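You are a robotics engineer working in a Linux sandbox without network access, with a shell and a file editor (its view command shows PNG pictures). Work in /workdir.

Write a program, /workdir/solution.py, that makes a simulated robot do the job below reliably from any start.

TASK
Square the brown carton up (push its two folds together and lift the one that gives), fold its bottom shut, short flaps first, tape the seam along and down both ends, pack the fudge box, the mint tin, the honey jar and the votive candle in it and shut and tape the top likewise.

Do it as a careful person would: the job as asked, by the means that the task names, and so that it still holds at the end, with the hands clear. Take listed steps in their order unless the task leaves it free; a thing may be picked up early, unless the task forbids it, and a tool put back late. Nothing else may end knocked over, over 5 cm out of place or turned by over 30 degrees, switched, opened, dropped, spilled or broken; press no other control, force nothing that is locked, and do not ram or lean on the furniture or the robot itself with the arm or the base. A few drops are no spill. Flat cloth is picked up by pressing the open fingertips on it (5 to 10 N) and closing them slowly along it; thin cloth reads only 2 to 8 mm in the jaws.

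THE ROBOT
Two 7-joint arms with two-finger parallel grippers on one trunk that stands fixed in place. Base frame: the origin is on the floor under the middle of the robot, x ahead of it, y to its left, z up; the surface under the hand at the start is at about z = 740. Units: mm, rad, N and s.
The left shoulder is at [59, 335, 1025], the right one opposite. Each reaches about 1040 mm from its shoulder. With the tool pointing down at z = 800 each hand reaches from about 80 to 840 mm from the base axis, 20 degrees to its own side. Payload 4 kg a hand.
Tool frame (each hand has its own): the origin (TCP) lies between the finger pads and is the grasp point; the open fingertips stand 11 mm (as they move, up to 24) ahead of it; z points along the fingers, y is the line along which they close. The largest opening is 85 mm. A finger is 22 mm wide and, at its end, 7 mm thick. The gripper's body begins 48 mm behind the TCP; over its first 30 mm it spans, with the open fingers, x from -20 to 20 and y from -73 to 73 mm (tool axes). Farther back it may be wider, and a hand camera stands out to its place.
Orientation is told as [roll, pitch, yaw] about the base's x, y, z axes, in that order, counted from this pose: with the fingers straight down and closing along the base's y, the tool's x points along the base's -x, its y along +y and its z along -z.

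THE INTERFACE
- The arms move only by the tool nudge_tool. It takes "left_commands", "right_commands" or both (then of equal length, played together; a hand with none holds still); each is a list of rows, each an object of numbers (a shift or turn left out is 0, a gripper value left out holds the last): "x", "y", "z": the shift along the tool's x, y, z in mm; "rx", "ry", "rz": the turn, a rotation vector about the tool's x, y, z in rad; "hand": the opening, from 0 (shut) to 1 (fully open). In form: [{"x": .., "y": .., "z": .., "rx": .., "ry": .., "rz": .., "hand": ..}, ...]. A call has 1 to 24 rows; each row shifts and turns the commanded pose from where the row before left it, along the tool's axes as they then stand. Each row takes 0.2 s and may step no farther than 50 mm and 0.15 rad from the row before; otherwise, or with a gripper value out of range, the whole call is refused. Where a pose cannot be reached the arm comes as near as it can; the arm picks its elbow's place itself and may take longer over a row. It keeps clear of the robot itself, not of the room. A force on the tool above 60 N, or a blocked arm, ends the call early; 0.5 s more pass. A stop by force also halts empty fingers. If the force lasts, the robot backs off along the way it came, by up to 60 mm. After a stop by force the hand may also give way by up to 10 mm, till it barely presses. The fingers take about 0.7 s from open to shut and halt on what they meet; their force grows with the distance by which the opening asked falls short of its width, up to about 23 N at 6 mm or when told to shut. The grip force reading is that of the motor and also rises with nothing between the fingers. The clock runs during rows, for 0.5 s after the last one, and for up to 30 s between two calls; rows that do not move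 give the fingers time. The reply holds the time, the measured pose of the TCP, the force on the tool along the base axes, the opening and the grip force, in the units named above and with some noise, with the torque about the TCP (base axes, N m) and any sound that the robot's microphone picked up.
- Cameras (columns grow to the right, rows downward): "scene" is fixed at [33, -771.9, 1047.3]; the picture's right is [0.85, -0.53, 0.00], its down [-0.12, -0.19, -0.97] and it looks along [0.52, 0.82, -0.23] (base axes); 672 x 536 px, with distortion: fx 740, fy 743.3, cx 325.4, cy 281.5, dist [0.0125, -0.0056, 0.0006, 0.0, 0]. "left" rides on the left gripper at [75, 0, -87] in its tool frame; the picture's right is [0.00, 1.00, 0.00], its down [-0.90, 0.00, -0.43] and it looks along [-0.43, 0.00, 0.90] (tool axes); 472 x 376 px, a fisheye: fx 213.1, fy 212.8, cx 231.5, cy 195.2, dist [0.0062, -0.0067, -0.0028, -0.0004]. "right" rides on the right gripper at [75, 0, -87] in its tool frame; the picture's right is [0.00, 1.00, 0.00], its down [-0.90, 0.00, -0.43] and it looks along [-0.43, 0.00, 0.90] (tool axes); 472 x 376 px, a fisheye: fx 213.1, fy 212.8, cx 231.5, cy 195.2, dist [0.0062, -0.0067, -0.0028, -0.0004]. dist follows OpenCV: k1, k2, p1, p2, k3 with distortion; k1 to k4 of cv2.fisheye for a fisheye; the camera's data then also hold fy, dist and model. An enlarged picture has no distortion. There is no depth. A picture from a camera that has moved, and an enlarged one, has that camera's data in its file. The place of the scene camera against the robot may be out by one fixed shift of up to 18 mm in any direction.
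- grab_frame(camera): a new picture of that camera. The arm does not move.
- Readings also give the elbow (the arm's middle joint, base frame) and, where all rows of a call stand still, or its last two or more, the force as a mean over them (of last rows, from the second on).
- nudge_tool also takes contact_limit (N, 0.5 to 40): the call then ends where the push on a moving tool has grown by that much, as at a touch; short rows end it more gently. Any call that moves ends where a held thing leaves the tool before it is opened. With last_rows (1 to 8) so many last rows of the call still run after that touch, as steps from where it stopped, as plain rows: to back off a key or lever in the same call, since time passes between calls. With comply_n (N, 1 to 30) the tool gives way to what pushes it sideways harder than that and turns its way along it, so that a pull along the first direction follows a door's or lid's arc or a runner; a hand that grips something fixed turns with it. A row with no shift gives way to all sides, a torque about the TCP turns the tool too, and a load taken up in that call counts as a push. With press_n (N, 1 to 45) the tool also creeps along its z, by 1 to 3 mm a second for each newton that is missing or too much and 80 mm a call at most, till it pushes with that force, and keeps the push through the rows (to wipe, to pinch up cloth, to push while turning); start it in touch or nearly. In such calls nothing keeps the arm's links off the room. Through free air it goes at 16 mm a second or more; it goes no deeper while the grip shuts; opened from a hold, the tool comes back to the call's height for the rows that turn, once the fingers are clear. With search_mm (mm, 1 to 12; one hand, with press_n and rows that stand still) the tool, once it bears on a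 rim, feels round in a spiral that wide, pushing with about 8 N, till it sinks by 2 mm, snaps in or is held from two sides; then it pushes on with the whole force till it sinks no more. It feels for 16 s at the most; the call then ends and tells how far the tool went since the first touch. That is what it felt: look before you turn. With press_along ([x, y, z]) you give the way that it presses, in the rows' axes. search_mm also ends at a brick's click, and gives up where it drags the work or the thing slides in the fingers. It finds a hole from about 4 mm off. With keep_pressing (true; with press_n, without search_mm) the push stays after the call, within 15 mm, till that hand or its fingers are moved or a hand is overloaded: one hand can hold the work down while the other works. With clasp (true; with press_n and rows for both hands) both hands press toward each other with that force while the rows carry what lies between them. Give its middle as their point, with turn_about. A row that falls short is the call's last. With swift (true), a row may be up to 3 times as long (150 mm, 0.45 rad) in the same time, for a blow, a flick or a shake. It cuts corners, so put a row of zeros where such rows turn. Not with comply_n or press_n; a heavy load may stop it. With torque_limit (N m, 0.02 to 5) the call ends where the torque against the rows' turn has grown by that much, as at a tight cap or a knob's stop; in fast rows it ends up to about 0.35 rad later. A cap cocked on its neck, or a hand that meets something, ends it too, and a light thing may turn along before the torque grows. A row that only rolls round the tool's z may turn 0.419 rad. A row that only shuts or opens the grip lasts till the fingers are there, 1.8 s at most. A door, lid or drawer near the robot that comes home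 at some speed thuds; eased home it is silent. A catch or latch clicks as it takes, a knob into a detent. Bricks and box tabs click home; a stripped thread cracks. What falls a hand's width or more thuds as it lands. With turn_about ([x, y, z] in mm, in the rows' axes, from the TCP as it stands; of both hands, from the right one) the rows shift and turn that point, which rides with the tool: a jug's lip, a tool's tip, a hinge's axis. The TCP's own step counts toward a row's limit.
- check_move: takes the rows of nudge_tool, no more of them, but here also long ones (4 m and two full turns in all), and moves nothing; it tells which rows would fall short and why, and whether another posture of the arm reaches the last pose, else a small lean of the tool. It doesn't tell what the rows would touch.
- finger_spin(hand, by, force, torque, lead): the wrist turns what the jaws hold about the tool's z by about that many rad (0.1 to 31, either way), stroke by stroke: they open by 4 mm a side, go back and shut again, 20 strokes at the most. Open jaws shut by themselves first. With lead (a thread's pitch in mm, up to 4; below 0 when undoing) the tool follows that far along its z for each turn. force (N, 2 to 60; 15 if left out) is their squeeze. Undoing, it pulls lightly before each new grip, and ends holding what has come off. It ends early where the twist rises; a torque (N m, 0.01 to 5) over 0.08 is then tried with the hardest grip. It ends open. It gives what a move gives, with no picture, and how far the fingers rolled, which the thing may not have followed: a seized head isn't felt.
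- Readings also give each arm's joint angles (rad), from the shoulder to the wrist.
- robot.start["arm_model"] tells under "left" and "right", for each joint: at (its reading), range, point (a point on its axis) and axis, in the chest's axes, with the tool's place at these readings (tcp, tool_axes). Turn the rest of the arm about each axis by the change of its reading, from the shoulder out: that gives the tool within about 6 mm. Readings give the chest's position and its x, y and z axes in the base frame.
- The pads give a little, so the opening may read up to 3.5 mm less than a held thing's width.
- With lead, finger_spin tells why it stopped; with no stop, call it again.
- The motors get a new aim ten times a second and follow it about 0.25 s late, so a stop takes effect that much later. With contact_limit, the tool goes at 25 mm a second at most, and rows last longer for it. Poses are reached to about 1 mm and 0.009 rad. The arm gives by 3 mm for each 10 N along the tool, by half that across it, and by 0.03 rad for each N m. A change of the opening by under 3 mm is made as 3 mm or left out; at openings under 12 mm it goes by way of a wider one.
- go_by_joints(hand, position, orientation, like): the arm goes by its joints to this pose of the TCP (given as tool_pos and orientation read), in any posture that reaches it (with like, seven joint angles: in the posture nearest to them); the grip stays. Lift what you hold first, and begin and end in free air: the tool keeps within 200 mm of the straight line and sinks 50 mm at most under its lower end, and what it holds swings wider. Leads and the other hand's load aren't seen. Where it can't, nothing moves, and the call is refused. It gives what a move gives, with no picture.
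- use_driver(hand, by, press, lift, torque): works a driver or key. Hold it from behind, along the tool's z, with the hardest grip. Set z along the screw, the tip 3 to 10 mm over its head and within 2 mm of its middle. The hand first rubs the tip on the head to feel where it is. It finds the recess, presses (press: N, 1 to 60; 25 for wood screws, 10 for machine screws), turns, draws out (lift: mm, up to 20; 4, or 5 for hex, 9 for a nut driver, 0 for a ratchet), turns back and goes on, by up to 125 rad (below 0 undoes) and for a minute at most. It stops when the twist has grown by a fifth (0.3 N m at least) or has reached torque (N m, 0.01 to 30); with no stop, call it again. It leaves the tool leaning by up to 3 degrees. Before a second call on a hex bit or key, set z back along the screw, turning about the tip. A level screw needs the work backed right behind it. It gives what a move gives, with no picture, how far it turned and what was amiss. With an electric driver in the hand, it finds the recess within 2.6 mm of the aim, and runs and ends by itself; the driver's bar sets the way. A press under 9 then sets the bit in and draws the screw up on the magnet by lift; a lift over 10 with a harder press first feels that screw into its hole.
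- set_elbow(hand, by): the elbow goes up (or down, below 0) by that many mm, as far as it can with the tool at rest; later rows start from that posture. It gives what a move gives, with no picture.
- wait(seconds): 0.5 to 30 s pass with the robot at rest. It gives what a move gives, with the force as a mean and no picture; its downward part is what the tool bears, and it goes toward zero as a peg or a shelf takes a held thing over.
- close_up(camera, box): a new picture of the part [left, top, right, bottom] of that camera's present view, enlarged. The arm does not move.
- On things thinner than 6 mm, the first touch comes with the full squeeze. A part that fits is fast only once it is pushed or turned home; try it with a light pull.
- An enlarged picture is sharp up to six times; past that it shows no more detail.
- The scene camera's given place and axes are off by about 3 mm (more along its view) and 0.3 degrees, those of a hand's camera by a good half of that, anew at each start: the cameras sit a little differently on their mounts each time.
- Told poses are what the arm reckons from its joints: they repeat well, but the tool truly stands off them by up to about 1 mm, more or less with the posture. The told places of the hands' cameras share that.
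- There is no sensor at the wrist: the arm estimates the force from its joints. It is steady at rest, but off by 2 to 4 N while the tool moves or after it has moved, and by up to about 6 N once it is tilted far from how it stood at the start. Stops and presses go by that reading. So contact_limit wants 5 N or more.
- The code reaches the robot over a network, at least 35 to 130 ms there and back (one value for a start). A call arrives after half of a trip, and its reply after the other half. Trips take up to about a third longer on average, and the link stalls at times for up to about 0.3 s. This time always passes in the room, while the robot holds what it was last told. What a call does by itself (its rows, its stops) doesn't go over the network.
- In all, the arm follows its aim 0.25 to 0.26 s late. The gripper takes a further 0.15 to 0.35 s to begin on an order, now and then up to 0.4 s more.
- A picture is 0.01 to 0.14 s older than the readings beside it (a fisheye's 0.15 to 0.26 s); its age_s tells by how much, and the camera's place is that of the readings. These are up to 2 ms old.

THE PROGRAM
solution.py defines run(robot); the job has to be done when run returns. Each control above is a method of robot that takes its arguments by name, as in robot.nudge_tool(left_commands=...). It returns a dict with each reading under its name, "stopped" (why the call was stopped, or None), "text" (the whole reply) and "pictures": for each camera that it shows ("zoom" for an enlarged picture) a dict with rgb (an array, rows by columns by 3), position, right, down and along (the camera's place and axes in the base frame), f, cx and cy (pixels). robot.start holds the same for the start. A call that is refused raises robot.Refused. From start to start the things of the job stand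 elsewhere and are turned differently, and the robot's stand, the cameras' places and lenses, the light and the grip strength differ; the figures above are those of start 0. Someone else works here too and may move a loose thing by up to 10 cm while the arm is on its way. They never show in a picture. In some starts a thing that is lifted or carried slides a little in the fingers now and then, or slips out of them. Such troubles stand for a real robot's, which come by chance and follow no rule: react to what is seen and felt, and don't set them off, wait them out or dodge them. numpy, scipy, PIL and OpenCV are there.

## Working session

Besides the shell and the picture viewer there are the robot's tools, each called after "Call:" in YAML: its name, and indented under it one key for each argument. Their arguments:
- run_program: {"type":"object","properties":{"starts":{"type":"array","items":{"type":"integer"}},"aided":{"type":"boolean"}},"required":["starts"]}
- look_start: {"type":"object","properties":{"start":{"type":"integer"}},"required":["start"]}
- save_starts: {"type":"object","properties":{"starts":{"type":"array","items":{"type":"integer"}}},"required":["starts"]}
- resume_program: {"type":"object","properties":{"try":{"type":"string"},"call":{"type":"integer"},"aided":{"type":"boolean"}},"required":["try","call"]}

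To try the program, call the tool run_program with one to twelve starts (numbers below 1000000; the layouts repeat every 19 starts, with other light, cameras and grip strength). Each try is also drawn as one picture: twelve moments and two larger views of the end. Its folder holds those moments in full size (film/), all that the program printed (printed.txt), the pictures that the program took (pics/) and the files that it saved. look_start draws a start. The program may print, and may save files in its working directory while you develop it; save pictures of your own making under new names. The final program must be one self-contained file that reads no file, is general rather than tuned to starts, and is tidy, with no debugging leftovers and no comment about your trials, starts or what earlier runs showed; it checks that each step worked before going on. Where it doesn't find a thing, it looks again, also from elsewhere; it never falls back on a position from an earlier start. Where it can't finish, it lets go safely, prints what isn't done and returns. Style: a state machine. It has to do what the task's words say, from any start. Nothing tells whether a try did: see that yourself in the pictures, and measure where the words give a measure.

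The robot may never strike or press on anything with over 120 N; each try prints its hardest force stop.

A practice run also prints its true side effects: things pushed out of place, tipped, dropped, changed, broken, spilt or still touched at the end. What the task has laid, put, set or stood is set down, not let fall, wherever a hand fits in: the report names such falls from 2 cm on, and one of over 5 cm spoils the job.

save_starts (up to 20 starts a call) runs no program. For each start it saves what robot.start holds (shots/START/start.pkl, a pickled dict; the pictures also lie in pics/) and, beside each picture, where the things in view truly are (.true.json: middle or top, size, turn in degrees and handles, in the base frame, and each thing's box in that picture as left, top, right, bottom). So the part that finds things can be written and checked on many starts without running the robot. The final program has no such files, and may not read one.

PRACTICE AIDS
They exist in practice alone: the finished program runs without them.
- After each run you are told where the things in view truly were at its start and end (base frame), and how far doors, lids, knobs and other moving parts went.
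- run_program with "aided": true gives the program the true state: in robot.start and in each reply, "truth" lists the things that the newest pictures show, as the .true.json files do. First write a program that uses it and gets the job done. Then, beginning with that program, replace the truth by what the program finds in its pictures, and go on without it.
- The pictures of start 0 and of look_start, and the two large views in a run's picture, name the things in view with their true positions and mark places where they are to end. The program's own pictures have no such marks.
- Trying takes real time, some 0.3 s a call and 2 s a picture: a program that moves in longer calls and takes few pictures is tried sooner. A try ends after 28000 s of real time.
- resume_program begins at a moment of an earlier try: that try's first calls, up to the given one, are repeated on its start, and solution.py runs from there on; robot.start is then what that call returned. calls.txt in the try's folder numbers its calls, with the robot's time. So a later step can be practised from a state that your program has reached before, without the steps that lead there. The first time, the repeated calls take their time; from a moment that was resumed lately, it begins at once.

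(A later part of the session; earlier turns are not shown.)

```bash
cd /workdir; ls; wc -l src/*.py dev/*.py; cat src/a_base.py
```

```text
dev
pics
runs
shots
solution.py
src
start0
   282 src/a_base.py
   248 src/b_vision.py
   194 src/c_motion.py
   518 src/d_job.py
    12 dev/b.py
   117 dev/base.py
    50 dev/cam.py
    29 dev/col.py
    75 dev/dbg.py
    33 dev/e1.py
    26 dev/e2.py
    19 dev/e3.py
    24 dev/e4.py
    28 dev/e5.py
    17 dev/kin.py
    29 dev/layouts.py
   150 dev/lib.py
     9 dev/mk.py
    15 dev/mont.py
    82 dev/st.py
    25 dev/t1.py
    38 dev/tv.py
  2020 total
"""Square up a flat carton, tape its bottom, pack four goods into it and tape its top.

Lengths are in mm, angles in degrees and forces in N. A waypoint is (position, orientation)
or (position, orientation, opening). The job is the state machine in class Job.
"""
import math
import re
from collections import Counter, namedtuple

import cv2
import numpy as np
from scipy.spatial import ConvexHull
from scipy.spatial.transform import Rotation

X, Y, Z = np.eye(3)
HANDS = ("left", "right")
SIDE = {"left": 1, "right": -1}
TABLE = 740.0
FULL_OPENING = 85.0
CAMERA_OUT, CAMERA_BACK = 75.0, 87.0
WRIST_BACK, WRIST_REACH = 309.0, 705.0

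BOARD = 3.5
FLAP = 75.0
HALF_LENGTH, HALF_WIDTH, HALF_TUBE = 113.5, 78.5, 125.5
FLAT_HALF_LENGTH, FLAT_THICKNESS = 185.0, 10.0
TOP = {"bottom": TABLE + 180.0, "top": TABLE + 106.0}

GUN_LEVEL = TABLE + 29.0
GUN_GRIP = np.array([-70.0, -17.0, 7.0])
GUN_ROLL = np.array([35.0, 7.5, 0.0])
GUN_ROLLER = np.array([141.0, -50.0, 0.0])
GUN_HANG = (-59.0, 17.5, 60.5, 45.4)

# The slot is (across, along) in the carton; tilt and lean keep the hand clear of the walls.
Good = namedtuple("Good", "name length width height slot tilt lean")
GOODS = (
    Good("fudge box", 92.0, 50.0, 30.0, (-27.0, 14.0), -15.0, 0.0),
    Good("mint tin", None, 52.0, 25.0, (0.0, -66.0), 0.0, 14.0),
    Good("honey jar", None, 44.0, 42.0, (32.0, 26.0), 17.0, 0.0),
    Good("votive candle", None, 44.0, 39.0, (32.0, -26.0), 17.0, 0.0),
)

# A colour is a stretch in (log R/G, log G/B) relative to the table's, a radius about it,
# and a range of log brightness.
COLOURS = {
    "table": ((0.0, 0.0), (0.02, 0.02), 0.10, (-1.6, 1.0)),
    "card": ((0.36, 0.12), (0.54, 0.55), 0.14, (-2.0, 1.0)),
    "tape": ((0.54, 0.58), (0.64, 0.90), 0.20, (-1.6, 1.0)),
    "handle": ((-0.28, 0.15), (-0.42, 0.24), 0.16, (-1.6, 0.3)),
    "rubber": ((0.15, -0.20), (0.20, -0.05), 0.25, (-4.0, -0.8)),
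    "paper": ((0.16, -0.16), (0.22, -0.07), 0.12, (-0.4, 1.0)),
    "fudge box": ((0.45, -0.10), (1.30, -0.18), 0.18, (-2.0, 0.5)),
    "mint tin": ((-0.35, 0.22), (-1.20, 0.58), 0.22, (-1.0, 0.6)),
    "honey jar": ((0.36, 0.65), (0.44, 1.00), 0.20, (-1.4, 0.6)),
    "votive candle": ((0.17, -0.14), (0.23, -0.03), 0.12, (-0.1, 1.0)),
}


class Setback(Exception):
    """A step did not work; resume names the state that may put it right."""

    def __init__(self, why, resume=None):
        super().__init__(why)
        self.resume = resume


# ---------------------------------------------------------------- geometry

def vec(*values):
    return np.array(values, float)


def norm(v):
    return float(np.linalg.norm(v))


def unit(v):
    return np.asarray(v, float) / np.linalg.norm(v, axis=-1, keepdims=True)


def sin(degrees):
    return math.sin(math.radians(degrees))


def cos(degrees):
    return math.cos(math.radians(degrees))


def wrap(degrees, period=360.0):
    return (degrees + period / 2) % period - period / 2


def heading(degrees):
    return vec(cos(degrees), sin(degrees), 0)


def turn(axis, degrees):
    return cv2.Rodrigues(unit(axis) * math.radians(degrees))[0]


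def frame(z, x):
    """The tool's axes with the fingers along z and the camera towards x."""
    z = unit(z)
    x = unit(x - z * (x @ z))
    return np.column_stack([x, np.cross(z, x), z])


def finger_length(opening):
    """How far the fingertips stand ahead of the TCP."""
    return math.sqrt(56.8 ** 2 - (37.06 - (FULL_OPENING - opening) / 2) ** 2) - 32.04


def tip_at(point, axes, opening=0.0):
    """The waypoint that has the fingertips at the point."""
    return point - axes[:, 2] * finger_length(opening), axes, opening


def raised(waypoint, height):
    return (waypoint[0] + Z * height, *waypoint[1:])


def lack(value, wanted):
    return np.maximum(0.0, wanted - value)


class Place:
    """A spot on the table, with the axes n (at the yaw) and t (to the left of n)."""

    def __init__(self, x, y, yaw=0.0):
        self.x, self.y, self.yaw = float(x), float(y), float(yaw)
        self.n, self.t = heading(yaw), heading(yaw + 90)
        self.foot = vec(x, y, 0)

    @property
    def values(self):
        return self.x, self.y, self.yaw

    def at(self, n, t, z):
        return self.foot + self.n * n + self.t * t + Z * z

    def world(self, points):
        return self.foot + np.asarray(points, float) @ np.array([self.n, self.t, Z])

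    def local(self, points):
        return (points - self.foot) @ np.column_stack([self.n, self.t, Z])

    def towards(self, other, share):
        return Place(*(a + (b - a) * share for a, b in zip(self.values, other.values)))

    def distance(self, other):
        return norm(self.foot - other.foot)


# ---------------------------------------------------------------- shapes
# A shape is a function of (x, y, yaw, ...) that gives convex parts as (points, colour).

def slab(ns, ts, zs):
    return np.array([(n, t, z) for n in ns for t in ts for z in zs], float)


def block(half_n, half_t, z0, z1):
    return slab((-half_n, half_n), (-half_t, half_t), (z0, z1))


def drum(centre, radius, z0, z1):
    return np.array([centre + heading(a) * radius + Z * z
                     for a in range(0, 360, 10) for z in (z0, z1)])


def flat_shape(x, y, yaw):
    return [(Place(x, y, yaw).world(block(half_n, half_t, TABLE, TABLE + FLAT_THICKNESS)), "card")
            for half_n, half_t in ((HALF_TUBE, FLAT_HALF_LENGTH - 3), (HALF_TUBE - FLAP, FLAT_HALF_LENGTH))]


def tube_shape(x, y, yaw, height):
    return [(Place(x, y, yaw).world(block(HALF_TUBE, HALF_LENGTH, TABLE, TABLE + height)), "card")]


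def open_shape(end):
    """The standing carton with all four upper flaps up."""
    rim = TOP[end] + FLAP - BOARD

    def shape(x, y, yaw, skew=0.0):
        points = np.vstack([block(HALF_WIDTH, HALF_LENGTH, TABLE, TOP[end] - 2 * BOARD),
                            block(HALF_WIDTH, HALF_LENGTH - 6, rim, rim),
                            block(HALF_WIDTH - 6, HALF_LENGTH, rim - BOARD, rim - BOARD)])
        points[:, 1] += points[:, 0] * sin(skew)
        return [(Place(x, y, yaw).world(points), "card")]
    return shape


def roof_shape(end):
    """The standing carton with its short flaps down and its long flaps at two angles."""
    hinge = TOP[end] - BOARD

    def shape(x, y, yaw, far=90.0, near=90.0):
        parts = [block(HALF_WIDTH, HALF_LENGTH, TABLE, hinge - 1)]
        for side, angle in ((1, far), (-1, near)):
            parts.append(np.array([
                (side * (HALF_WIDTH - BOARD - r * sin(angle) + d * cos(angle)), t,
                 hinge + r * cos(angle) + d * sin(angle))
                for r in (0, FLAP) for d in (0, BOARD) for t in (3.5 - HALF_LENGTH, HALF_LENGTH - 3.5)]))
        return [(Place(x, y, yaw).world(part), "card") for part in parts]
    return shape


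# A form of the carton: its shape, that shape's further values, and its outline from above.
Form = namedtuple("Form", "name shape extra half_sizes level")
FLAT = Form("flat", flat_shape, (), (HALF_TUBE, FLAT_HALF_LENGTH), TABLE + FLAT_THICKNESS)
TUBE = Form("squared up", tube_shape, (2 * HALF_WIDTH,), (HALF_TUBE, HALF_LENGTH), TABLE + 2 * HALF_WIDTH)


def open_form(end):
    return Form("open", open_shape(end), (0.0,), (HALF_WIDTH, HALF_LENGTH), TOP[end] + FLAP - BOARD)


def roof_form(end, angle):
    return Form("folded", roof_shape(end), (angle, angle), (HALF_WIDTH, HALF_LENGTH), TOP[end])


def good_shape(good):
    if good.length:
        points = block(good.length / 2, good.width / 2, TABLE, TABLE + good.height)
    else:
        points = drum(0 * X, good.width / 2, TABLE, TABLE + good.height)
    return lambda x, y, yaw=0.0: [(Place(x, y, yaw).world(points), "not table")]


GUN_PARTS = ((drum(GUN_ROLL, 54, -24, 24), "tape"),
             (slab((-153, -22), (-27, -7), (-16, 16)), "handle"),
             (drum(GUN_ROLLER, 12, -27, 27), "rubber"))


def gun_shape(x, y, yaw):
    return [(Place(x, y, yaw).world(points + Z * GUN_LEVEL), colour) for points, colour in GUN_PARTS]


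def gun_axes(droop):
    """The hanging gun's axes in the tool's frame."""
    return np.column_stack([vec(-cos(droop), 0, sin(droop)), Y, vec(-sin(droop), 0, -cos(droop))])


def held_gun_shape(position, axes):
    """The gun in a hand, as a function of its middle in the tool's frame and its droop."""
    def shape(x, y, z, droop):
        return [(position + (points @ gun_axes(droop).T + vec(x, y, z)) @ axes.T, colour)
                for points, colour in GUN_PARTS]
    return shape


def leaflet_shape(x, y, yaw):
    points = np.vstack([slab((0, 192), (-210, 210), (TABLE,)), slab((136,), (-210, 210), (TABLE + 266,))])
    return [(Place(x, y, yaw).world(points), "paper")]


def hand_balls(opening):
    """Balls (x, y, z, radius) in the tool's frame that hold the hand and its wrist."""
    half, end = opening / 2, finger_length(opening)
    balls = [(0, 0, -90, 45), (0, 0, -140, 45), (0, 0, -200, 48), (0, 0, -260, 50), (0, 0, -309, 55),
             (78, 0, -90, 22), (-42, 0, -110, 22)]
    for s in (1, -1):
        balls += [(0, s * (half + 3), end - 11, 11), (0, s * (half + 6), end - 30, 13),
                  (0, s * (half * 0.6 + 22), -40, 18), (0, s * (41 + half * 0.3), -72, 20),
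                  (60, s * 25, -165, 25)]
    return np.array(balls, float)


class Obstacles:
    """Convex parts to keep a hand clear of."""

    def __init__(self, parts):
        self.faces = [ConvexHull(points).equations for points, _ in parts]

    def distance(self, points):
        return np.min([(points @ f[:, :3].T + f[:, 3]).max(axis=1) for f in self.faces], axis=0)

    def room(self, position, axes, opening=0.0):
        balls = hand_balls(opening)
        return float((self.distance(position + balls[:, :3] @ axes.T) - balls[:, 3]).min())
```

```bash
cd /workdir; cat src/b_vision.py
```

```text
# ---------------------------------------------------------------- vision

def colour_ratios(rgb):
    logs = np.log(cv2.GaussianBlur(np.asarray(rgb, np.float32) + 2, (0, 0), 0.7))
    return np.dstack([logs[..., 0] - logs[..., 1], logs[..., 1] - logs[..., 2], logs[..., 1]])


def table_colour(rgb):
    """The ratios of the green table top, which fills much of the picture."""
    ratios = colour_ratios(rgb)
    green = (ratios[..., 0] < -0.05) & (ratios[..., 0] > -0.5) & (ratios[..., 2] > math.log(60))
    if green.mean() < 0.03:
        raise Setback("the table is not in view")
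    return np.median(ratios[green], axis=0)


class View:
    """A picture of a hand's fisheye camera, without the part that the hand itself hides."""

    def __init__(self, picture, reference, position, axes, opening):
        self.picture = picture
        self.eye = np.array(picture["position"], float)
        self.axes = np.column_stack([picture["right"], picture["down"], picture["along"]])
        self.ratios = colour_ratios(picture["rgb"]) - reference
        self.layers = {"rgb": np.asarray(picture["rgb"], np.float32)}
        rows, columns = np.indices(self.ratios.shape[:2])
        seen = (np.hypot(columns - picture["cx"], rows - picture["cy"]) < 1.07 * picture["f"])
        seen = seen.astype(np.uint8)
        half, end = opening / 2, finger_length(opening)
        for s in (1, -1):
            for points in (slab((-13, 13), (s * (half - 2), s * (half + 11)), (end + 2, end - 40)),
                           np.vstack([slab((-16, 18), (s * (half - 2), s * (half + 26)), (end - 36,)),
                                      slab((-22, 22), (0, s * 80), (-70,))])):
                self.hide(seen, position + points @ axes.T)
        self.hide(seen, position + slab((-22, 22), (-45, 45), (-45, -80)) @ axes.T)
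        self.layers["seen"] = seen.astype(np.float32)

    def hide(self, seen, points):
        cv2.fillConvexPoly(seen, cv2.convexHull(np.round(self.project(points)).astype(np.int32)), 0)

    def project(self, points):
        p, (k1, k2, k3, k4) = self.picture, self.picture["dist"][:4]
        local = (points - self.eye) @ self.axes
        radius = np.hypot(local[..., 0], local[..., 1]) + 1e-9
        angle = np.minimum(np.arctan2(radius, local[..., 2]), 1.5)
        a2 = angle * angle
        scale = angle * (1 + a2 * (k1 + a2 * (k2 + a2 * (k3 + a2 * k4)))) / radius
        return np.stack([p["cx"] + p["f"] * local[..., 0] * scale,
                         p["cy"] + p["fy"] * local[..., 1] * scale], axis=-1)

    def layer(self, colour):
        """How much each pixel is of that colour, from 0 to 1."""
        if colour.startswith("not "):
            return 1 - self.layer(colour[4:])
        if colour not in self.layers:
            start, end, radius, (darkest, brightest) = COLOURS[colour]
            offset, stretch = self.ratios[..., :2] - start, np.subtract(end, start)
            share = np.clip(offset @ stretch / (stretch @ stretch), 0, 1)
            distance = np.linalg.norm(offset - share[..., None] * stretch, axis=-1)
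            light = np.minimum(self.ratios[..., 2] - darkest, brightest - self.ratios[..., 2])
            like = np.minimum(0.5 + 1.5 * (1 - distance / radius), 0.5 + 2.5 * light)
            self.layers[colour] = np.clip(like, 0, 1).astype(np.float32)
        return self.layers[colour]

    def sample(self, colour, points):
        """The layer at a two-dimensional array of points."""
        pixels = self.project(points).astype(np.float32)
        return cv2.remap(self.layer(colour), pixels[..., 0], pixels[..., 1], cv2.INTER_LINEAR)

    def share(self, colour, points):
        """How much of what is seen of the points has that colour."""
        seen = self.sample("seen", points[None])
        return float((self.sample(colour, points[None]) * seen).sum() / max(seen.sum(), 0.5 * len(points)))


def level_grid(centre, half_x, half_y, z, step):
    xs, ys = (np.arange(-(half // step), half // step + 1) * step for half in (half_x, half_y))
    return vec(centre[0], centre[1], z) + xs[:, None, None] * X + ys[None, :, None] * Y


def outline_bands(half_n, half_t, inner, gap, outer):
    """A pattern: bands inside and outside a rectangle, or a circle where half_t is None."""
    def bands(n, t):
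        depth = np.hypot(n, t) - half_n if half_t is None else np.maximum(abs(n) - half_n, abs(t) - half_t)
        return (depth < 0) & (depth > -inner), (depth > gap) & (depth < gap + outer)
    return bands, math.hypot(half_n, half_t or 0) + 1.5 * (gap + outer)


def search(views, pattern, colours, z, near, reach, yaws=(0,), step=3.0):
    """Where at height z the pattern's two areas best show the two colours: score, place, view."""
    bands, size = pattern
    grid = level_grid(near, reach + size, reach + size, z, step)
    allowed = np.abs(grid[..., :2] - near[:2]).max(axis=-1) <= reach
    window = level_grid((0, 0), size, size, 0, step)
    seen = [view.sample("seen", grid) for view in views]
    maps = [[view.sample(colour, grid) * mask for colour in colours] for view, mask in zip(views, seen)]
    best = (0.0, None, None)
    for yaw in yaws:
        kernels = [(band / band.sum()).astype(np.float32)
                   for band in bands(window @ heading(yaw), window @ heading(yaw + 90))]
        for view, mask, layers in zip(views, seen, maps):
            score = allowed.astype(np.float32)
            for kernel, layer in zip(kernels, layers):
                score *= cv2.filter2D(layer, -1, kernel) / (0.15 + 0.85 * np.maximum(
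                    cv2.filter2D(mask, -1, kernel), 0.5))
            cell = np.unravel_index(score.argmax(), score.shape)
            if score[cell] > best[0]:
                best = (float(score[cell]), Place(*grid[cell][:2], yaw), view)
    return best


def silhouette(view, parts, spacing=3.0):
    """For each part, its uncovered outline: corner pairs, shares between them and normals."""
    cones = []
    for points, _ in parts:
        rays = points - view.eye
        local = rays @ frame(rays.mean(axis=0), view.axes[:, 0])
        first = cv2.convexHull((1000 * local[:, :2] / local[:, 2:]).astype(np.float32),
                               returnPoints=False).ravel()
        second = np.roll(first, -1)
        normals = unit(np.cross(rays[first], rays[second]))
        cones.append((first, second, normals * -np.sign(normals @ rays.mean(axis=0))[:, None]))
    outlines = []
    for (points, _), (first, second, normals) in zip(parts, cones):
        lengths = np.linalg.norm(points[second] - points[first], axis=1)
        ends = np.cumsum(lengths)
        along = np.arange(spacing / 2, ends[-1], spacing)
        edge = np.searchsorted(ends, along)
        share = (1 - (ends[edge] - along) / lengths[edge])[:, None]
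        beyond = points[first[edge]] * (1 - share) + points[second[edge]] * share + 4 * normals[edge]
        bare = np.all([((beyond - view.eye) @ cone[2].T).max(axis=1) > 0 for cone in cones], axis=0)
        outlines.append((first[edge][bare], second[edge][bare], share[bare], normals[edge][bare]))
    return outlines


def edge_offsets(view, colour, points, normals, reach):
    """How far along each normal the colour ends, how clearly, and whether that is in view."""
    step = np.linalg.norm(points - view.eye, axis=1).mean() / view.picture["f"] / 2
    count, width = int(reach / step) + 3, 6
    offsets = np.arange(-count - width, count + width + 1) * step
    lines = points[:, None] + normals[:, None] * offsets[None, :, None]
    kernel = np.r_[np.ones(width), 0, -np.ones(width)][None].astype(np.float32) / width
    seen = cv2.erode(view.sample("seen", lines), np.ones((1, 2 * width + 1), np.uint8)) > 0.99
    drop = cv2.filter2D(view.sample(colour, lines), -1, kernel) * seen
    peak = (drop * (1 - 0.3 * np.abs(offsets) / offsets[-1]))[:, width:-width].argmax(axis=1) + width
    rows, window = np.arange(len(peak)), np.arange(-4, width + 1)
    blend = view.sample("rgb", lines)[rows[:, None], peak[:, None] + window]
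    blend = blend - blend[:, -1:]
    inside = (blend * blend[:, :1]).sum(axis=2) / ((blend[:, :1] ** 2).sum(axis=2) + 1e-6)
    edge = offsets[peak] + (window[0] - 0.5 + np.clip(inside, 0, 1).sum(axis=1)) * step
    return edge, drop[rows, peak], seen[:, count + width]


Fit = namedtuple("Fit", "values support doubt")


def fit(views, shape, values, spread, reaches=(14, 10, 6, 4, 3)):
    """Move a shape's outline onto the edges in the views.

    The support is the share of the visible outline that found its edge; the doubt tells for
    each value how loosely the edges fix it. spread is how far the values may be off.
    """
    start = np.array(values, float)
    values, prior = start.copy(), np.diag(1 / np.array(spread, float) ** 2)
    support, information = 0.0, prior
    for reach in reaches:
        parts = shape(*values)
        nudged = [shape(*(values + 0.1 * row)) for row in np.eye(len(values))]
        slopes, errors, found = [], [], []
        for view in views:
            for k, (first, second, share, normals) in enumerate(silhouette(view, parts)):
                if not len(first):
                    continue
                points, *moved = (p[k][0][first] * (1 - share) + p[k][0][second] * share
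                                  for p in (parts, *nudged))
                error, height, seen = edge_offsets(view, parts[k][1], points, normals, reach)
                slopes.append(np.column_stack([((m - points) * normals).sum(axis=1) / 0.1 for m in moved])[seen])
                errors.append(error[seen])
                found.append(height[seen] > 0.35)
        slopes, errors, found = np.vstack(slopes), np.hstack(errors), np.hstack(found)
        if found.sum() < 12:
            return Fit(values, 0.0, np.array(spread, float))
        change = np.zeros(len(values))
        for scale in (reach, reach / 2, reach / 3):
            weight = found / (1 + ((errors - slopes @ change) / scale) ** 2) / 4
            information = slopes.T @ (slopes * weight[:, None]) + prior
            change = np.linalg.solve(information, slopes.T @ (weight * errors) + prior @ (start - values))
        values = values + change
        support = float(np.mean(found & (np.abs(errors - slopes @ change) < 3)))
    return Fit(values, support, np.sqrt(np.diag(np.linalg.inv(information))))


def settle(views, shape, place, extra=(), least=0.5):
    """The fit of a thing on the table from a rough place on, or None if it does not hold."""
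    result = fit(views, shape, (*place.values, *extra), (30, 30, 15, *[20] * len(extra)))
    return result if result.support >= least and result.doubt[:2].max() < 2.5 else None


def find_carton(views, form, near, reach):
    """The fit of the carton in that form, at the place expected or within reach of it."""
    result = settle(views, form.shape, near, form.extra, least=0.7)
    if result:
        return result
    score, place, view = search(views, outline_bands(*form.half_sizes, 10, 2, 10), ("card", "not card"),
                                form.level, near.foot, reach, range(-88, 90, 4), 4.0)
    return settle([view], form.shape, place, form.extra) if score > 0.25 else None


def find_good(views, good, near, reach):
    half = good.width / 2
    sizes, yaws = ((good.length / 2, half), range(-90, 90, 10)) if good.length else ((half, None), (0,))
    score, place, view = search(views, outline_bands(*sizes, 60, 5, 12), (good.name, "table"),
                                TABLE + good.height, near.foot, reach, yaws)
    result = score > 0.25 and settle([view], good_shape(good), place, least=0.4)
    return Place(*result.values) if result else None


def find_gun(views, near, reach):
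    """The gun's place, from the roll about its hub and the way that the handle points."""
    score, roll, view = search(views, outline_bands(36, None, 36, 4, 13), ("handle", "tape"),
                               GUN_LEVEL + 24, near.foot, reach)
    if score < 0.3:
        return None
    handle = slab(np.arange(-145, -30, 5), (-22, -17, -12), (GUN_LEVEL + 16,))
    places = [Place(*Place(roll.x, roll.y, yaw).world(-GUN_ROLL)[:2], yaw) for yaw in range(-180, 180, 2)]
    place = max(places, key=lambda p: view.share("handle", p.world(handle)))
    result = settle([view], gun_shape, place, least=0.4)
    return Place(*result.values) if result else None


def find_leaflet(views, near, reach):
    """The middle of the leaflet's white lower edge."""
    def bands(n, t):
        return ((n > 0) & (n < 10) & (abs(t) < 205),
                (n > -16) & (n < -4) & (abs(t) < 205) | (n > 0) & (n < 25) & (abs(abs(t) - 245) < 20))
    score, place, _ = search(views, (bands, 280), ("paper", "not paper"), TABLE, near.foot, reach,
                             range(-30, 31, 2), 4.0)
    return place if score > 0.3 else None


def slot_side(views, flat):
    """1 if the slot between the upper flaps is nearer to the left fold, else -1."""
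    def darkness(side):
        points = flat.world(slab(np.r_[-115:-60:4, 60:115:4], side * np.arange(28, 44), (TABLE + FLAT_THICKNESS,)))
        return sum(view.share("not card", points) for view in views)
    return 1 if darkness(1) >= darkness(-1) else -1
```

```bash
cd /workdir; cat src/c_motion.py
```

```text
# ---------------------------------------------------------------- motion

class Arm:
    """One arm's kinematics, to foresee which way round its wrist can turn."""

    def __init__(self, start, hand):
        model = start["arm_model"][hand]
        chest, origin = np.array(start["chest axes"], float).T, np.array(start["chest position"], float)
        self.zero = np.array(model["at"], float)
        self.points = np.array(model["point"]) @ chest.T + origin
        self.axes = unit(model["axis"]) @ chest.T
        self.tcp = chest @ np.array(model["tcp"]) + origin
        self.tool = Rotation.from_matrix(chest @ np.array(model["tool_axes"]).T).as_matrix()
        self.shoulder = self.points[1]

    def forward(self, joints):
        rotation, shift, points, axes = np.eye(3), np.zeros(3), [], []
        for point, axis, angle in zip(self.points, self.axes, joints - self.zero):
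            points.append(rotation @ point + shift)
            axes.append(rotation @ axis)
            step = cv2.Rodrigues(axes[-1] * angle)[0]
            rotation, shift = step @ rotation, step @ (shift - points[-1]) + points[-1]
        return rotation @ self.tcp + shift, rotation @ self.tool, np.array(points), np.array(axes)

    def follow(self, joints, position, orientation):
        """The joint angles next to these that reach the pose, joint limits aside."""
        for _ in range(8):
            tcp, tool, points, axes = self.forward(joints)
            error = np.r_[(position - tcp) / 300, cv2.Rodrigues(orientation @ tool.T)[0].ravel()]
            if norm(error) < 2e-3:
                break
            jacobian = np.vstack([np.cross(axes, tcp - points).T / 300, axes.T])
            step = jacobian.T @ np.linalg.solve(jacobian @ jacobian.T + 1e-3 * np.eye(6), error)
            joints = joints + step * min(1, 0.5 / np.abs(step).max())
        return joints

    def stretch(self, position, orientation, *_):
        """How far the wrist is from the shoulder in that pose."""
        return norm(position - orientation[:, 2] * WRIST_BACK - self.shoulder)


def swing_and_twist(start, end, extra_twist=0.0):
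    """The way from one orientation to another as a function of 0..1, and its angle in rad."""
    axis = np.cross(start[:, 2], end[:, 2])
    swing = math.atan2(norm(axis), start[:, 2] @ end[:, 2])
    axis = unit(axis) if norm(axis) > 1e-9 else start[:, 0]
    rest = (cv2.Rodrigues(axis * swing)[0] @ start).T @ end
    twist = math.atan2(rest[1, 0], rest[0, 0]) + extra_twist
    return (lambda s: cv2.Rodrigues(axis * swing * s)[0] @ start @ cv2.Rodrigues(Z * twist * s)[0],
            math.hypot(swing, twist))


class Hands:
    """Both arms, moved through waypoints in the base frame."""

    def __init__(self, robot):
        self.robot, self.reading = robot, robot.start
        self.arms = {hand: Arm(robot.start, hand) for hand in HANDS}
        self.aim = {hand: self.pose(hand) for hand in HANDS}
        self.zero = {hand: np.zeros(3) for hand in HANDS}
        self.load = dict.fromkeys(HANDS)
        self.table = {}

    def pose(self, hand):
        orientation = Rotation.from_euler("xyz", self.reading[hand + "_orientation"]).as_matrix()
        return np.array(self.reading[hand + "_tool_pos"], float), orientation @ np.diag([-1.0, 1.0, -1.0])

    def opening(self, hand):
        return float(np.clip(self.reading[hand + "_width"], 0, FULL_OPENING))

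    def force(self, hand):
        """The force on the tool since the last true_up."""
        return np.array(self.reading[hand + "_ft_force"], float) - self.zero[hand]

    def true_up(self, *hands):
        """In free air: take the measured pose for the aim and the measured force for none."""
        for hand in hands or HANDS:
            position, orientation = self.pose(hand)
            askew = Rotation.from_matrix(orientation.T @ self.aim[hand][1]).magnitude() > 0.015
            self.aim[hand] = position, orientation if askew else self.aim[hand][1]
            self.zero[hand] = np.array(self.reading[hand + "_ft_force"], float)

    def wait(self, seconds):
        self.reading = self.robot.wait(seconds=seconds)

    def view(self, hand, picture):
        if hand not in self.table:
            self.table[hand] = table_colour(picture["rgb"])
        return View(picture, self.table[hand], *self.pose(hand), self.opening(hand))

    def look(self, *hands):
        self.wait(0.5)
        return [self.view(hand, self.robot.grab_frame(camera=hand)["pictures"][hand]) for hand in hands]

    def grip(self, hand, opening):
        self.go(**{hand: [(*self.aim[hand], opening)]})
        self.wait(0.5)

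    def shifted(self, hand, shift, *opening):
        return (self.aim[hand][0] + shift, self.aim[hand][1], *opening)

    def both(self, pairs, **options):
        """Go through pairs of (left, right) waypoints."""
        return self.go([pair[0] for pair in pairs], [pair[1] for pair in pairs], **options)

    def go(self, left=(), right=(), step=48.0, spin=0.145, touch=None):
        """Go through the waypoints, the hands reaching their k-th ones together.

        With touch, a push of that many N ends the move, and the result is False.
        """
        ways = {hand: list(way) for hand, way in zip(HANDS, (left, right)) if len(way)}
        poses = {hand: [] for hand in ways}
        last = {hand: self.aim[hand] for hand in ways}
        joints = {hand: np.array(self.reading[hand + "_joint angles"], float) for hand in ways}
        for k in range(max(map(len, ways.values()))):
            legs, count = {}, 1
            for hand, way in ways.items():
                position, orientation, *opening = way[min(k, len(way) - 1)]
                path, angle, joints[hand] = self.leg(hand, joints[hand], last[hand], (position, orientation))
                legs[hand] = last[hand][0], position, path, opening
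                count = max(count, math.ceil(max(norm(position - last[hand][0]) / step, angle / spin) - 1e-6))
                last[hand] = position, orientation
            for hand, (start, end, path, opening) in legs.items():
                poses[hand] += [(start + (end - start) * s, path(s), *opening)
                                for s in np.arange(1, count + 1) / count]
        return self.play(poses, touch)

    def leg(self, hand, joints, start, end):
        """How to turn between two poses: the long way round where the wrist's stop is between."""
        path, angle = swing_and_twist(start[1], end[1])
        count = int(norm(end[0] - start[0]) / 120 + angle / 0.5) + 1
        for s in np.arange(1, count + 1) / count:
            joints = self.arms[hand].follow(joints, start[0] + (end[0] - start[0]) * s, path(s))
        if abs(joints[6]) > math.pi + 0.15 and angle > 0.5:
            arm, full = self.arms[hand], -2 * math.pi * np.sign(joints[6])
            path, angle = swing_and_twist(start[1], end[1], full * np.sign(arm.axes[6] @ arm.tool[:, 2]))
            joints = joints + full * np.eye(7)[6]
        return path, angle, joints

    def play(self, poses, touch):
        """Send the poses as rows, 24 to a call."""
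        for first in range(0, max(map(len, poses.values())), 24):
            arguments = {"contact_limit": touch} if touch else {}
            for hand, way in poses.items():
                rows = arguments[hand + "_commands"] = []
                for position, orientation, *opening in way[first:first + 24]:
                    here, axes = self.aim[hand]
                    change = np.r_[axes.T @ (position - here), Rotation.from_matrix(axes.T @ orientation).as_rotvec()]
                    rows.append(dict(zip(("x", "y", "z", "rx", "ry", "rz"), map(float, change))))
                    if opening:
                        rows[-1]["hand"] = min(1.0, opening[0] / FULL_OPENING)
                    self.aim[hand] = position, orientation
            self.reading = self.robot.nudge_tool(**arguments)
            stop = self.reading["stopped"] or ""
            short = re.search(r"[^\n]*out of reach[^\n]*", self.reading["text"])
            if not (stop or short):
                continue
            aims = self.aim
            self.aim = {hand: self.pose(hand) if stop or hand in poses else aims[hand] for hand in HANDS}
            if "left the tool" in stop:
                row = first + int(re.search(r"row (\d+)", stop).group(1))
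                rest = {hand: way[min(row, len(way) - 1):] for hand, way in poses.items()}
                self.wait(0.5)
                self.check_loads()
                return self.go(**{hand: rest.get(hand, [aims[hand]]) for hand in HANDS}, touch=touch)
            if touch and "contact" in stop:
                return False
            raise Setback(stop or short.group(0))
        self.check_loads()
        return True

    def check_loads(self):
        for hand, load in self.load.items():
            if load and self.opening(hand) < 8:
                self.load[hand] = None
                raise Setback(f"the {load} slipped out of the {hand} hand")


def above(point, distance, yaw=0.0, opening=FULL_OPENING):
    """The waypoint that has a hand's camera that far over the point."""
    return (point + Z * (distance - CAMERA_BACK) - heading(yaw) * CAMERA_OUT,
            frame(-Z, heading(yaw)), opening)


def clasp(point, along, gap, camera, slant):
    """Both shut hands at the carton's end walls, their fingers slanted about the camera's side."""
    outward, pair = np.cross(camera, along), []
    for side in (1, -1):
        axes = frame(-side * along * cos(slant) - outward * sin(slant), camera)
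        upper_edge = 7 * (outward * cos(slant) - side * along * sin(slant))
        pair.append(tip_at(point + side * along * (HALF_LENGTH + gap) + 7 * outward - upper_edge, axes))
    return pair
```

```bash
cd /workdir; sed -n 1,330p src/d_job.py
```

```text
# ---------------------------------------------------------------- the job

STEPS = ("square the carton up", "fold the bottom shut", "tape the bottom", "turn the carton over",
         *("pack the " + good.name for good in GOODS), "fold the top shut", "tape the top")
SAFE_LEVEL = TABLE + 330.0
MOST_SETBACKS = 3


class Job:
    """The state machine: each state is a method that returns the name of the next one."""

    def __init__(self, robot):
        self.robot, self.hands = robot, Hands(robot)
        self.end = "bottom"
        self.done = []
        self.carton = Place(450, -150)
        self.station = self.gun = self.leaflet = self.gun_hang = None
        self.goods = {}
        self.side = 1

    def run(self):
        state, setbacks = "survey", Counter()
        while state:
            try:
                state = self.step(state)
            except (Setback, self.robot.Refused) as setback:
                print(f"{state} ({self.end}): {setback}")
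                setbacks[state, len(self.done)] += 1
                going_on = self.let_go() and setbacks[state, len(self.done)] <= MOST_SETBACKS
                state = (getattr(setback, "resume", None) or state) if going_on else None
        missing = [step for step in STEPS if step not in self.done]
        print("Not done: " + ", ".join(missing) if missing else "The carton is packed and taped.")

    def step(self, state):
        return getattr(self, state)()

    def tick(self, step):
        if step not in self.done:
            self.done.append(step)

    def let_go(self):
        return False

    # ------------------------------------------------------------ looking

    def surroundings(self, without=None):
        """The convex parts of what stands about the carton."""
        parts = [(block(2000, 2000, 0, TABLE - 30), "table")]
        parts += leaflet_shape(*self.leaflet.values) if self.leaflet else []
        parts += gun_shape(*self.gun.values) if "tape gun" not in self.hands.load.values() else []
        for good in GOODS:
            if good.name in self.goods and good != without:
                parts += good_shape(good)(*self.goods[good.name].values)
        return parts

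    def parked(self, hand):
        y = float(np.clip(self.carton.y + SIDE[hand] * 360, -620, 620))
        return vec(380, y, SAFE_LEVEL), frame(-Z, X), FULL_OPENING

    def locate(self, form, lost=None):
        """Find the carton in that form from above; gives the fit's further values."""
        for distance, shift in ((210, 0 * X), (300, -40 * X), (330, 50 * X - 60 * Y)):
            top = self.carton.at(0, 0, form.level) + shift
            self.hands.go([self.parked("left")], [above(top, distance)])
            result = find_carton(self.hands.look("right"), form, self.carton, 170)
            if result:
                self.carton = Place(*result.values[:2], wrap(result.values[2], 180))
                self.hands.true_up()
                if norm(self.carton.foot[:2] - top[:2]) < 70:
                    return result.values[3:]
        raise Setback(f"the carton is not seen {form.name}", lost)

    def survey(self):
        """Find everything from above and choose where the carton is to stand."""
        hands = self.hands
        views = []
        if not hands.table:
            views = [hands.view(hand, self.robot.start["pictures"][hand]) for hand in HANDS]
            flat = find_carton(views, FLAT, self.carton, 350)
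            self.carton = Place(*flat.values) if flat else self.carton
        for shift in (20 * X, -70 * X - 60 * Y, 80 * X + 60 * Y):
            centre = vec(np.clip(self.carton.x, 380, 520), np.clip(self.carton.y, -330, -60), TABLE) + shift
            hands.go([above(centre + 380 * Y, 470)], [above(centre - 40 * Y, 470)])
            fresh = hands.look(*HANDS)
            views += fresh
            flat = find_carton(fresh[1:], FLAT, self.carton, 350)
            self.carton = Place(*flat.values[:2], wrap(flat.values[2], 180)) if flat else self.carton
            self.gun = find_gun(fresh, self.carton, 600) or self.gun
            self.leaflet = find_leaflet(views, Place(700, self.carton.y), 300)
            for good in GOODS:
                place = find_good(fresh, good, Place(470, self.carton.y + 250), 380)
                self.goods.update({good.name: place} if place else {})
            if flat and self.gun and len(self.goods) == len(GOODS):
                self.side = slot_side(fresh[1:], self.carton)
                self.station = self.choose_station(views)
                return "square_up"
        raise Setback("the carton, the tape gun or one of the goods is not found")

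    def choose_station(self, views):
        """The place with the most room for the carton and the hands, well within reach."""
        grid = level_grid((450, -200), 300, 330, TABLE, 5)
        bare = np.max([view.sample("table", grid) * view.sample("seen", grid) for view in views], axis=0)
        inside = np.all(np.abs(self.carton.local(grid)[..., :2]) < (HALF_TUBE + 8, FLAT_HALF_LENGTH + 8), axis=-1)
        taken = grid[cv2.blur(np.maximum(bare, inside).astype(np.float32), (3, 3)) < 0.4]
        goods = np.array([place.foot for place in self.goods.values()])
        gun = self.gun.world([GUN_ROLL, GUN_GRIP, GUN_ROLLER])
        leaflet = self.leaflet.world(slab((0,), range(-210, 211, 30), (0,))) if self.leaflet else None

        def cost(place):
            def gap(points, half_n=HALF_WIDTH):
                return np.linalg.norm(np.maximum(np.abs(place.local(points)[:, :2]) - (half_n, HALF_LENGTH), 0), axis=1)
            total = ((place.x - 440) / 10) ** 2 + ((place.y + 200) / 12) ** 2
            total += 5 * (gap(taken, HALF_TUBE) < 6).sum()
            total += (lack(gap(goods), 90) ** 2).sum() / 4 + (lack(gap(gun), (115, 110, 60)) ** 2).sum() / 4
            return total + (0 if leaflet is None else lack(gap(leaflet).min(), 105) ** 2 / 6)
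        return min((Place(x, y) for x in range(370, 521, 10) for y in range(-330, -99, 10)), key=cost)

    # ------------------------------------------------------------ erecting

    def fold_fingers(self, offset, lifted, backed, lift_lean=4.0, back_lean=0.0):
        """Both hands' waypoints with the fingers' inner edges at two points (along, height)."""
        along, pair = self.carton.t * self.side, []
        for (v, z), lean, outward in ((lifted, lift_lean, along), (backed, back_lean, -along)):
            axes = turn(self.carton.n * self.side, -lean) @ frame(-Z, outward)
            pair.append(tip_at(self.carton.at(offset, 0, TABLE + z) + along * v + axes[:, 0] * 11, axes))
        return pair[::self.side]

    def rolled_fingers(self, offset, opened, rolled, squeeze, hinge, depth, back_lean, lift_lean):
        """The fingers at the folds of the carton, opened by one angle and rolled by another."""
        short = opened - rolled
        lifted = vec(hinge, BOARD) + 220 * vec(cos(rolled), sin(rolled))
        backed = vec(hinge, BOARD) + 150 * vec(-cos(short), sin(short))
        across = unit(backed - lifted) * squeeze
        lifted += across + BOARD * vec(max(sin(rolled), sin(min(short, 90))), -1)
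        lifted[1] = max(lifted[1], 1.5 + 11 * sin(lift_lean))
        slope = max(back_lean, short - 90)
        backed -= across + BOARD * vec(sin(short), cos(short)) + depth[0] * vec(sin(slope), cos(slope))
        return self.fold_fingers(offset, lifted, backed - vec(0, depth[1]), lift_lean, back_lean)

    def square_up(self):
        """Push the folds together, lift the one that gives and bend the carton past square."""
        hands, fold, things = self.hands, FLAT_HALF_LENGTH, Obstacles(self.surroundings())
        for _ in range(4):
            offset = max(range(-40, 41, 5), key=lambda n: min(6, *(
                things.room(*pose) for pose in self.fold_fingers(n, (fold + 7, 10), (-fold - 7, 10)))) - abs(n) / 20)
            hands.both([self.fold_fingers(offset, (fold + 7, 90), (-fold - 7, 90))])
            result = find_carton(hands.look(*HANDS), FLAT, self.carton, 150)
            if not result:
                raise Setback("the flat carton is not where it was", "survey")
            before, self.carton = self.carton, Place(*result.values[:2], wrap(result.values[2], 180))
            if self.carton.distance(before) < 12 and abs(self.carton.yaw - before.yaw) < 4:
                break
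        hands.true_up()
        hands.both([self.fold_fingers(offset, (fold + 7, z), (-fold - 7, z)) for z in (70, 18)], step=25)
        hands.both([self.fold_fingers(offset, (fold + gap, z), (-fold - gap, 1)) for gap, z in
                    ((7, 1.5), (-4, 1.5), (-8, 16.5), (-14, 16.5))], step=5)

        def roll(rows, step):
            hands.both([self.rolled_fingers(offset, opened, rolled, squeeze, hinge, (depth, 0), back_lean, lift_lean)
                        for opened, rolled, squeeze, hinge, depth, back_lean, lift_lean in rows], step=step)
        roll([(8, 8, 14, -35, 0, 0, 4), (12, 12, 10, -35, 0, 0, 4), (20, 20, 6, -37, 0, 0, 4)], 8)
        roll([(25, 12, 6, -45, 0, 0, 4), (30, 0, 5, -55, 0, 0, 4), (45, 0, 4, -65, 2, 8, 4)], 12)
        roll([(60, 0, 4, -75, 6, 16, 6), (75, 0, 4, -75, 12, 20, 14), (90, 2, 4, -75, 20, 22, 28),
              (105, 15, 4, -75, 20, 20, 32), (120, 30, 4, -75, 20, 18, 32), (130, 40, 4, -75, 20, 15, 32),
              (135, 45, 7, -75, 20, 15, 32)], 13)
        hands.wait(3)
        roll([(120, 30, 3, -75, 20, 18, 32), (105, 15, 2, -75, 20, 20, 32), (90, 2, 0, -75, 20, 22, 30),
              (75, 0, -3, -75, 20, 22, 25)], 18)
        lifter, backer = HANDS[::self.side]
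        along = self.carton.t * self.side
        hands.go(**{lifter: [hands.shifted(lifter, along * v + Z * z) for v, z in ((10, 0), (25, 30), (50, 250))],
                    backer: [hands.shifted(backer, -along * v + Z * z) for v, z in ((10, 0), (20, 30), (40, 130))]})
        self.carton = Place(*self.carton.at(0, 7 * self.side, 0)[:2], self.carton.yaw)
        return "stand_up"

    def squeeze(self, pair_at):
        """Close the clasp on the carton's end walls and check that it bears."""
        self.hands.true_up()
        self.hands.both([pair_at(4), pair_at(-6)], step=9)
        if min(SIDE[hand] * self.hands.force(hand) @ self.carton.t for hand in HANDS) < 4:
            raise Setback("the hands do not feel the carton between them")

    def carry(self, level, slant):
        """Lift the carton between both hands, at that level, and set it down at its station."""
        hands, start = self.hands, self.carton

        def pair_at(gap, share=0.0, lift=0.0):
            place = start.towards(self.station, share)
            return clasp(place.at(0, 0, level + lift), place.t, gap, place.n, slant)
        hands.both([pair_at(45, 0, 130), pair_at(25)])
        self.squeeze(pair_at)
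        hands.both([pair_at(-6, share, 65) for share in (0, 0.5, 1)] + [pair_at(-6, 1, 10)], step=20, spin=0.06)
        hands.both([pair_at(-6, 1, -2), pair_at(8, 1, -1)], step=6)
        self.carton = self.station
        hands.both([pair_at(25, 1), pair_at(45, 1, 130)])

    def off_station(self, distance, angle):
        return self.carton.distance(self.station) > distance or abs(self.carton.yaw - self.station.yaw) > angle

    def stand_up(self):
        """Stand the squared carton at its station with its bottom flaps up."""
        hands = self.hands
        height, = self.locate(TUBE, "survey")
        if height < 2 * HALF_WIDTH - 15:
            raise Setback("the carton has not stayed square", "survey")
        self.tick("square the carton up")
        if self.off_station(25, 5):
            self.carry(TUBE.level - 28, 55)
            self.locate(TUBE)
        start = self.carton

        def pair_at(gap, angle=0.0, lift=0.0):
            place = start.towards(self.station, angle / 90)
            rotation = turn(place.t, angle)
            centre = place.at(0, 0, TABLE + HALF_WIDTH * cos(angle) + HALF_TUBE * sin(angle) + lift)
            return clasp(centre + rotation @ (38 * Z - 32 * place.n), place.t, gap,
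                         rotation @ (place.n * cos(50) + Z * sin(50)), 12)
        hands.both([pair_at(50, 0, 120), pair_at(30)])
        self.squeeze(pair_at)
        hands.both([pair_at(-6, angle, 22) for angle in np.linspace(0, 90, 13)], step=25)
        hands.both([pair_at(-6, 90, -1), pair_at(5, 90)], step=8)
        self.carton = self.station
        hands.both([pair_at(35, 90), pair_at(60, 90, 130)], step=30)
        return "fold_short"

    def turn_over(self):
        """Turn the carton over between both hands, so that its open top is up."""
        hands, start = self.hands, self.carton

        def pair_at(gap, z, angle=0.0, slant=22.0):
            place, pair = start.towards(self.station, angle / 180), []
            for position, axes, opening in clasp(place.at(0, 0, TABLE + z), place.t, gap, place.n, slant):
                pair.append((position, frame(axes[:, 2], turn(place.t, angle) @ place.n), opening))
            return pair
        hands.both([pair_at(70, 220), pair_at(30, 92)])
        self.squeeze(lambda gap: pair_at(gap, 92))
        hands.both([pair_at(-6, 140), pair_at(-6, 185, 0, 0)], step=15, spin=0.08)
        hands.both([pair_at(-6, 185, angle, 0) for angle in (45, 90, 135, 180)])
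        hands.both([pair_at(-6, 130, 180), pair_at(-6, 100, 180)], step=15, spin=0.08)
        hands.both([pair_at(-6, 86, 180)], step=5)
        self.carton, self.end = self.station, "top"
        hands.both([pair_at(8, 88, 180), pair_at(35, 95, 180)], step=12)
        hands.both([pair_at(70, 260, 180)])
        self.locate(open_form("top"))
        self.tick("turn the carton over")
        return "pack"

    # ------------------------------------------------------------ folding

    def flap_finger(self, hinge, inward, axes, angle, radius, clear):
        """The waypoint with a shut finger's edge on the outside of a flap that stands at the angle."""
        point = (hinge + radius * (Z * cos(angle) + inward * sin(angle))
                 + (BOARD + clear) * (Z * sin(angle) - inward * cos(angle)))
        return tip_at(point + axes[:, 0] * 10 * np.clip((80 - angle) / 12, -1, 1), axes)

    def fold_short(self):
        """Bend both short flaps far inwards, so that they spring back no higher than level."""
        hands = self.hands
        self.locate(open_form(self.end))
        carton = self.carton

        def pair_at(angle, clear=0.0, lift=0.0):
            return [raised(self.flap_finger(
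                carton.at(0, side * (HALF_LENGTH - BOARD), TOP[self.end] - 2 * BOARD), -side * carton.t,
                frame(-Z - side * carton.t * 0.2 * min(1, angle / 60), side * carton.t), angle, 52, clear), lift)
                for side in (1, -1)]
        hands.both([pair_at(0, 40, 70)])
        hands.true_up()
        hands.both([pair_at(0, 10)])
        hands.both([pair_at(angle) for angle in np.linspace(0, 156, 14)], step=14)
        hands.wait(8)
        hands.both([pair_at(angle) for angle in (140, 120, 105, 90, 70)] + [pair_at(70, 0, 130)])
        return "fold_long"

    def fold_long(self):
        """Fold both long flaps down over the short ones; they spring back to a roof."""
        hands = self.hands
        self.locate(roof_form(self.end, 0.0))
        carton = self.carton

        def pair_at(angle, clear=0.0, lift=0.0):
            return [raised(self.flap_finger(
                carton.at(side * (HALF_WIDTH - BOARD), side * 16, TOP[self.end] - BOARD), -side * carton.n,
                frame(turn(carton.t, side * 10 * min(1, angle / 45)) @ turn(carton.n, -side * 30) @ -Z, side * carton.n),
                angle, 56, clear), lift + BOARD * sin(angle)) for side in (1, -1)]
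        hands.both([pair_at(0, 25, 70)])
        hands.true_up()
        hands.both([pair_at(0, 10)])
        hands.both([pair_at(angle) for angle in np.linspace(0, 97, 10)], step=12)
        hands.wait(4)
        hands.both([pair_at(angle) for angle in (80, 65, 50, 35)] + [pair_at(35, 20, 90)])
        if min(self.locate(roof_form(self.end, 50.0))) < 35:
            raise Setback("a long flap has not stayed folded")
        self.tick(f"fold the {self.end} shut")
        return "tape"

    # ------------------------------------------------------------ taping

    def gun_grasp(self, swing=0.0, lift=0.0):
        """The pose that holds the gun's handle, lifted about the roller by the angle of swing."""
        grip = self.gun.world(GUN_GRIP) + Z * (GUN_LEVEL + lift)
        return grip + 220 * (self.gun.n * (1 - cos(swing)) + Z * sin(swing)), frame(-Z, -self.gun.n)

    def gun_carried(self):
        return vec(480, self.carton.y - 330, TABLE + 400), frame(-Z, X)

    def take_gun(self):
        hands = self.hands
        for lift in (160, 160, 260, 160, 160):
            hands.go([self.parked("left")], [(*self.gun_grasp(0, 300), 55), (*self.gun_grasp(0, lift), 55)])
            place = find_gun(hands.look("right"), self.gun, 220)
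            if place:
                before, self.gun = self.gun, place
                if lift == 160 and place.distance(before) < 20 and abs(wrap(place.yaw - before.yaw)) < 8:
                    break
        else:
            raise Setback("the tape gun is not found")
        hands.true_up()
        hands.go(right=[self.gun_grasp(0, 45)])
        if not hands.go(right=[self.gun_grasp()], touch=10):
            raise Setback("the fingers met something beside the gun's handle")
        hands.grip("right", 0)
        if not 15 < hands.opening("right") < 28:
            raise Setback("the fingers did not shut on the gun's handle")
        hands.load["right"] = "tape gun"
        hands.go(right=[self.gun_grasp(0, 150)], step=15)
        hands.go(right=[self.gun_grasp(0, 360), self.gun_carried()], spin=0.12)

    def return_gun(self):
        hands = self.hands
```

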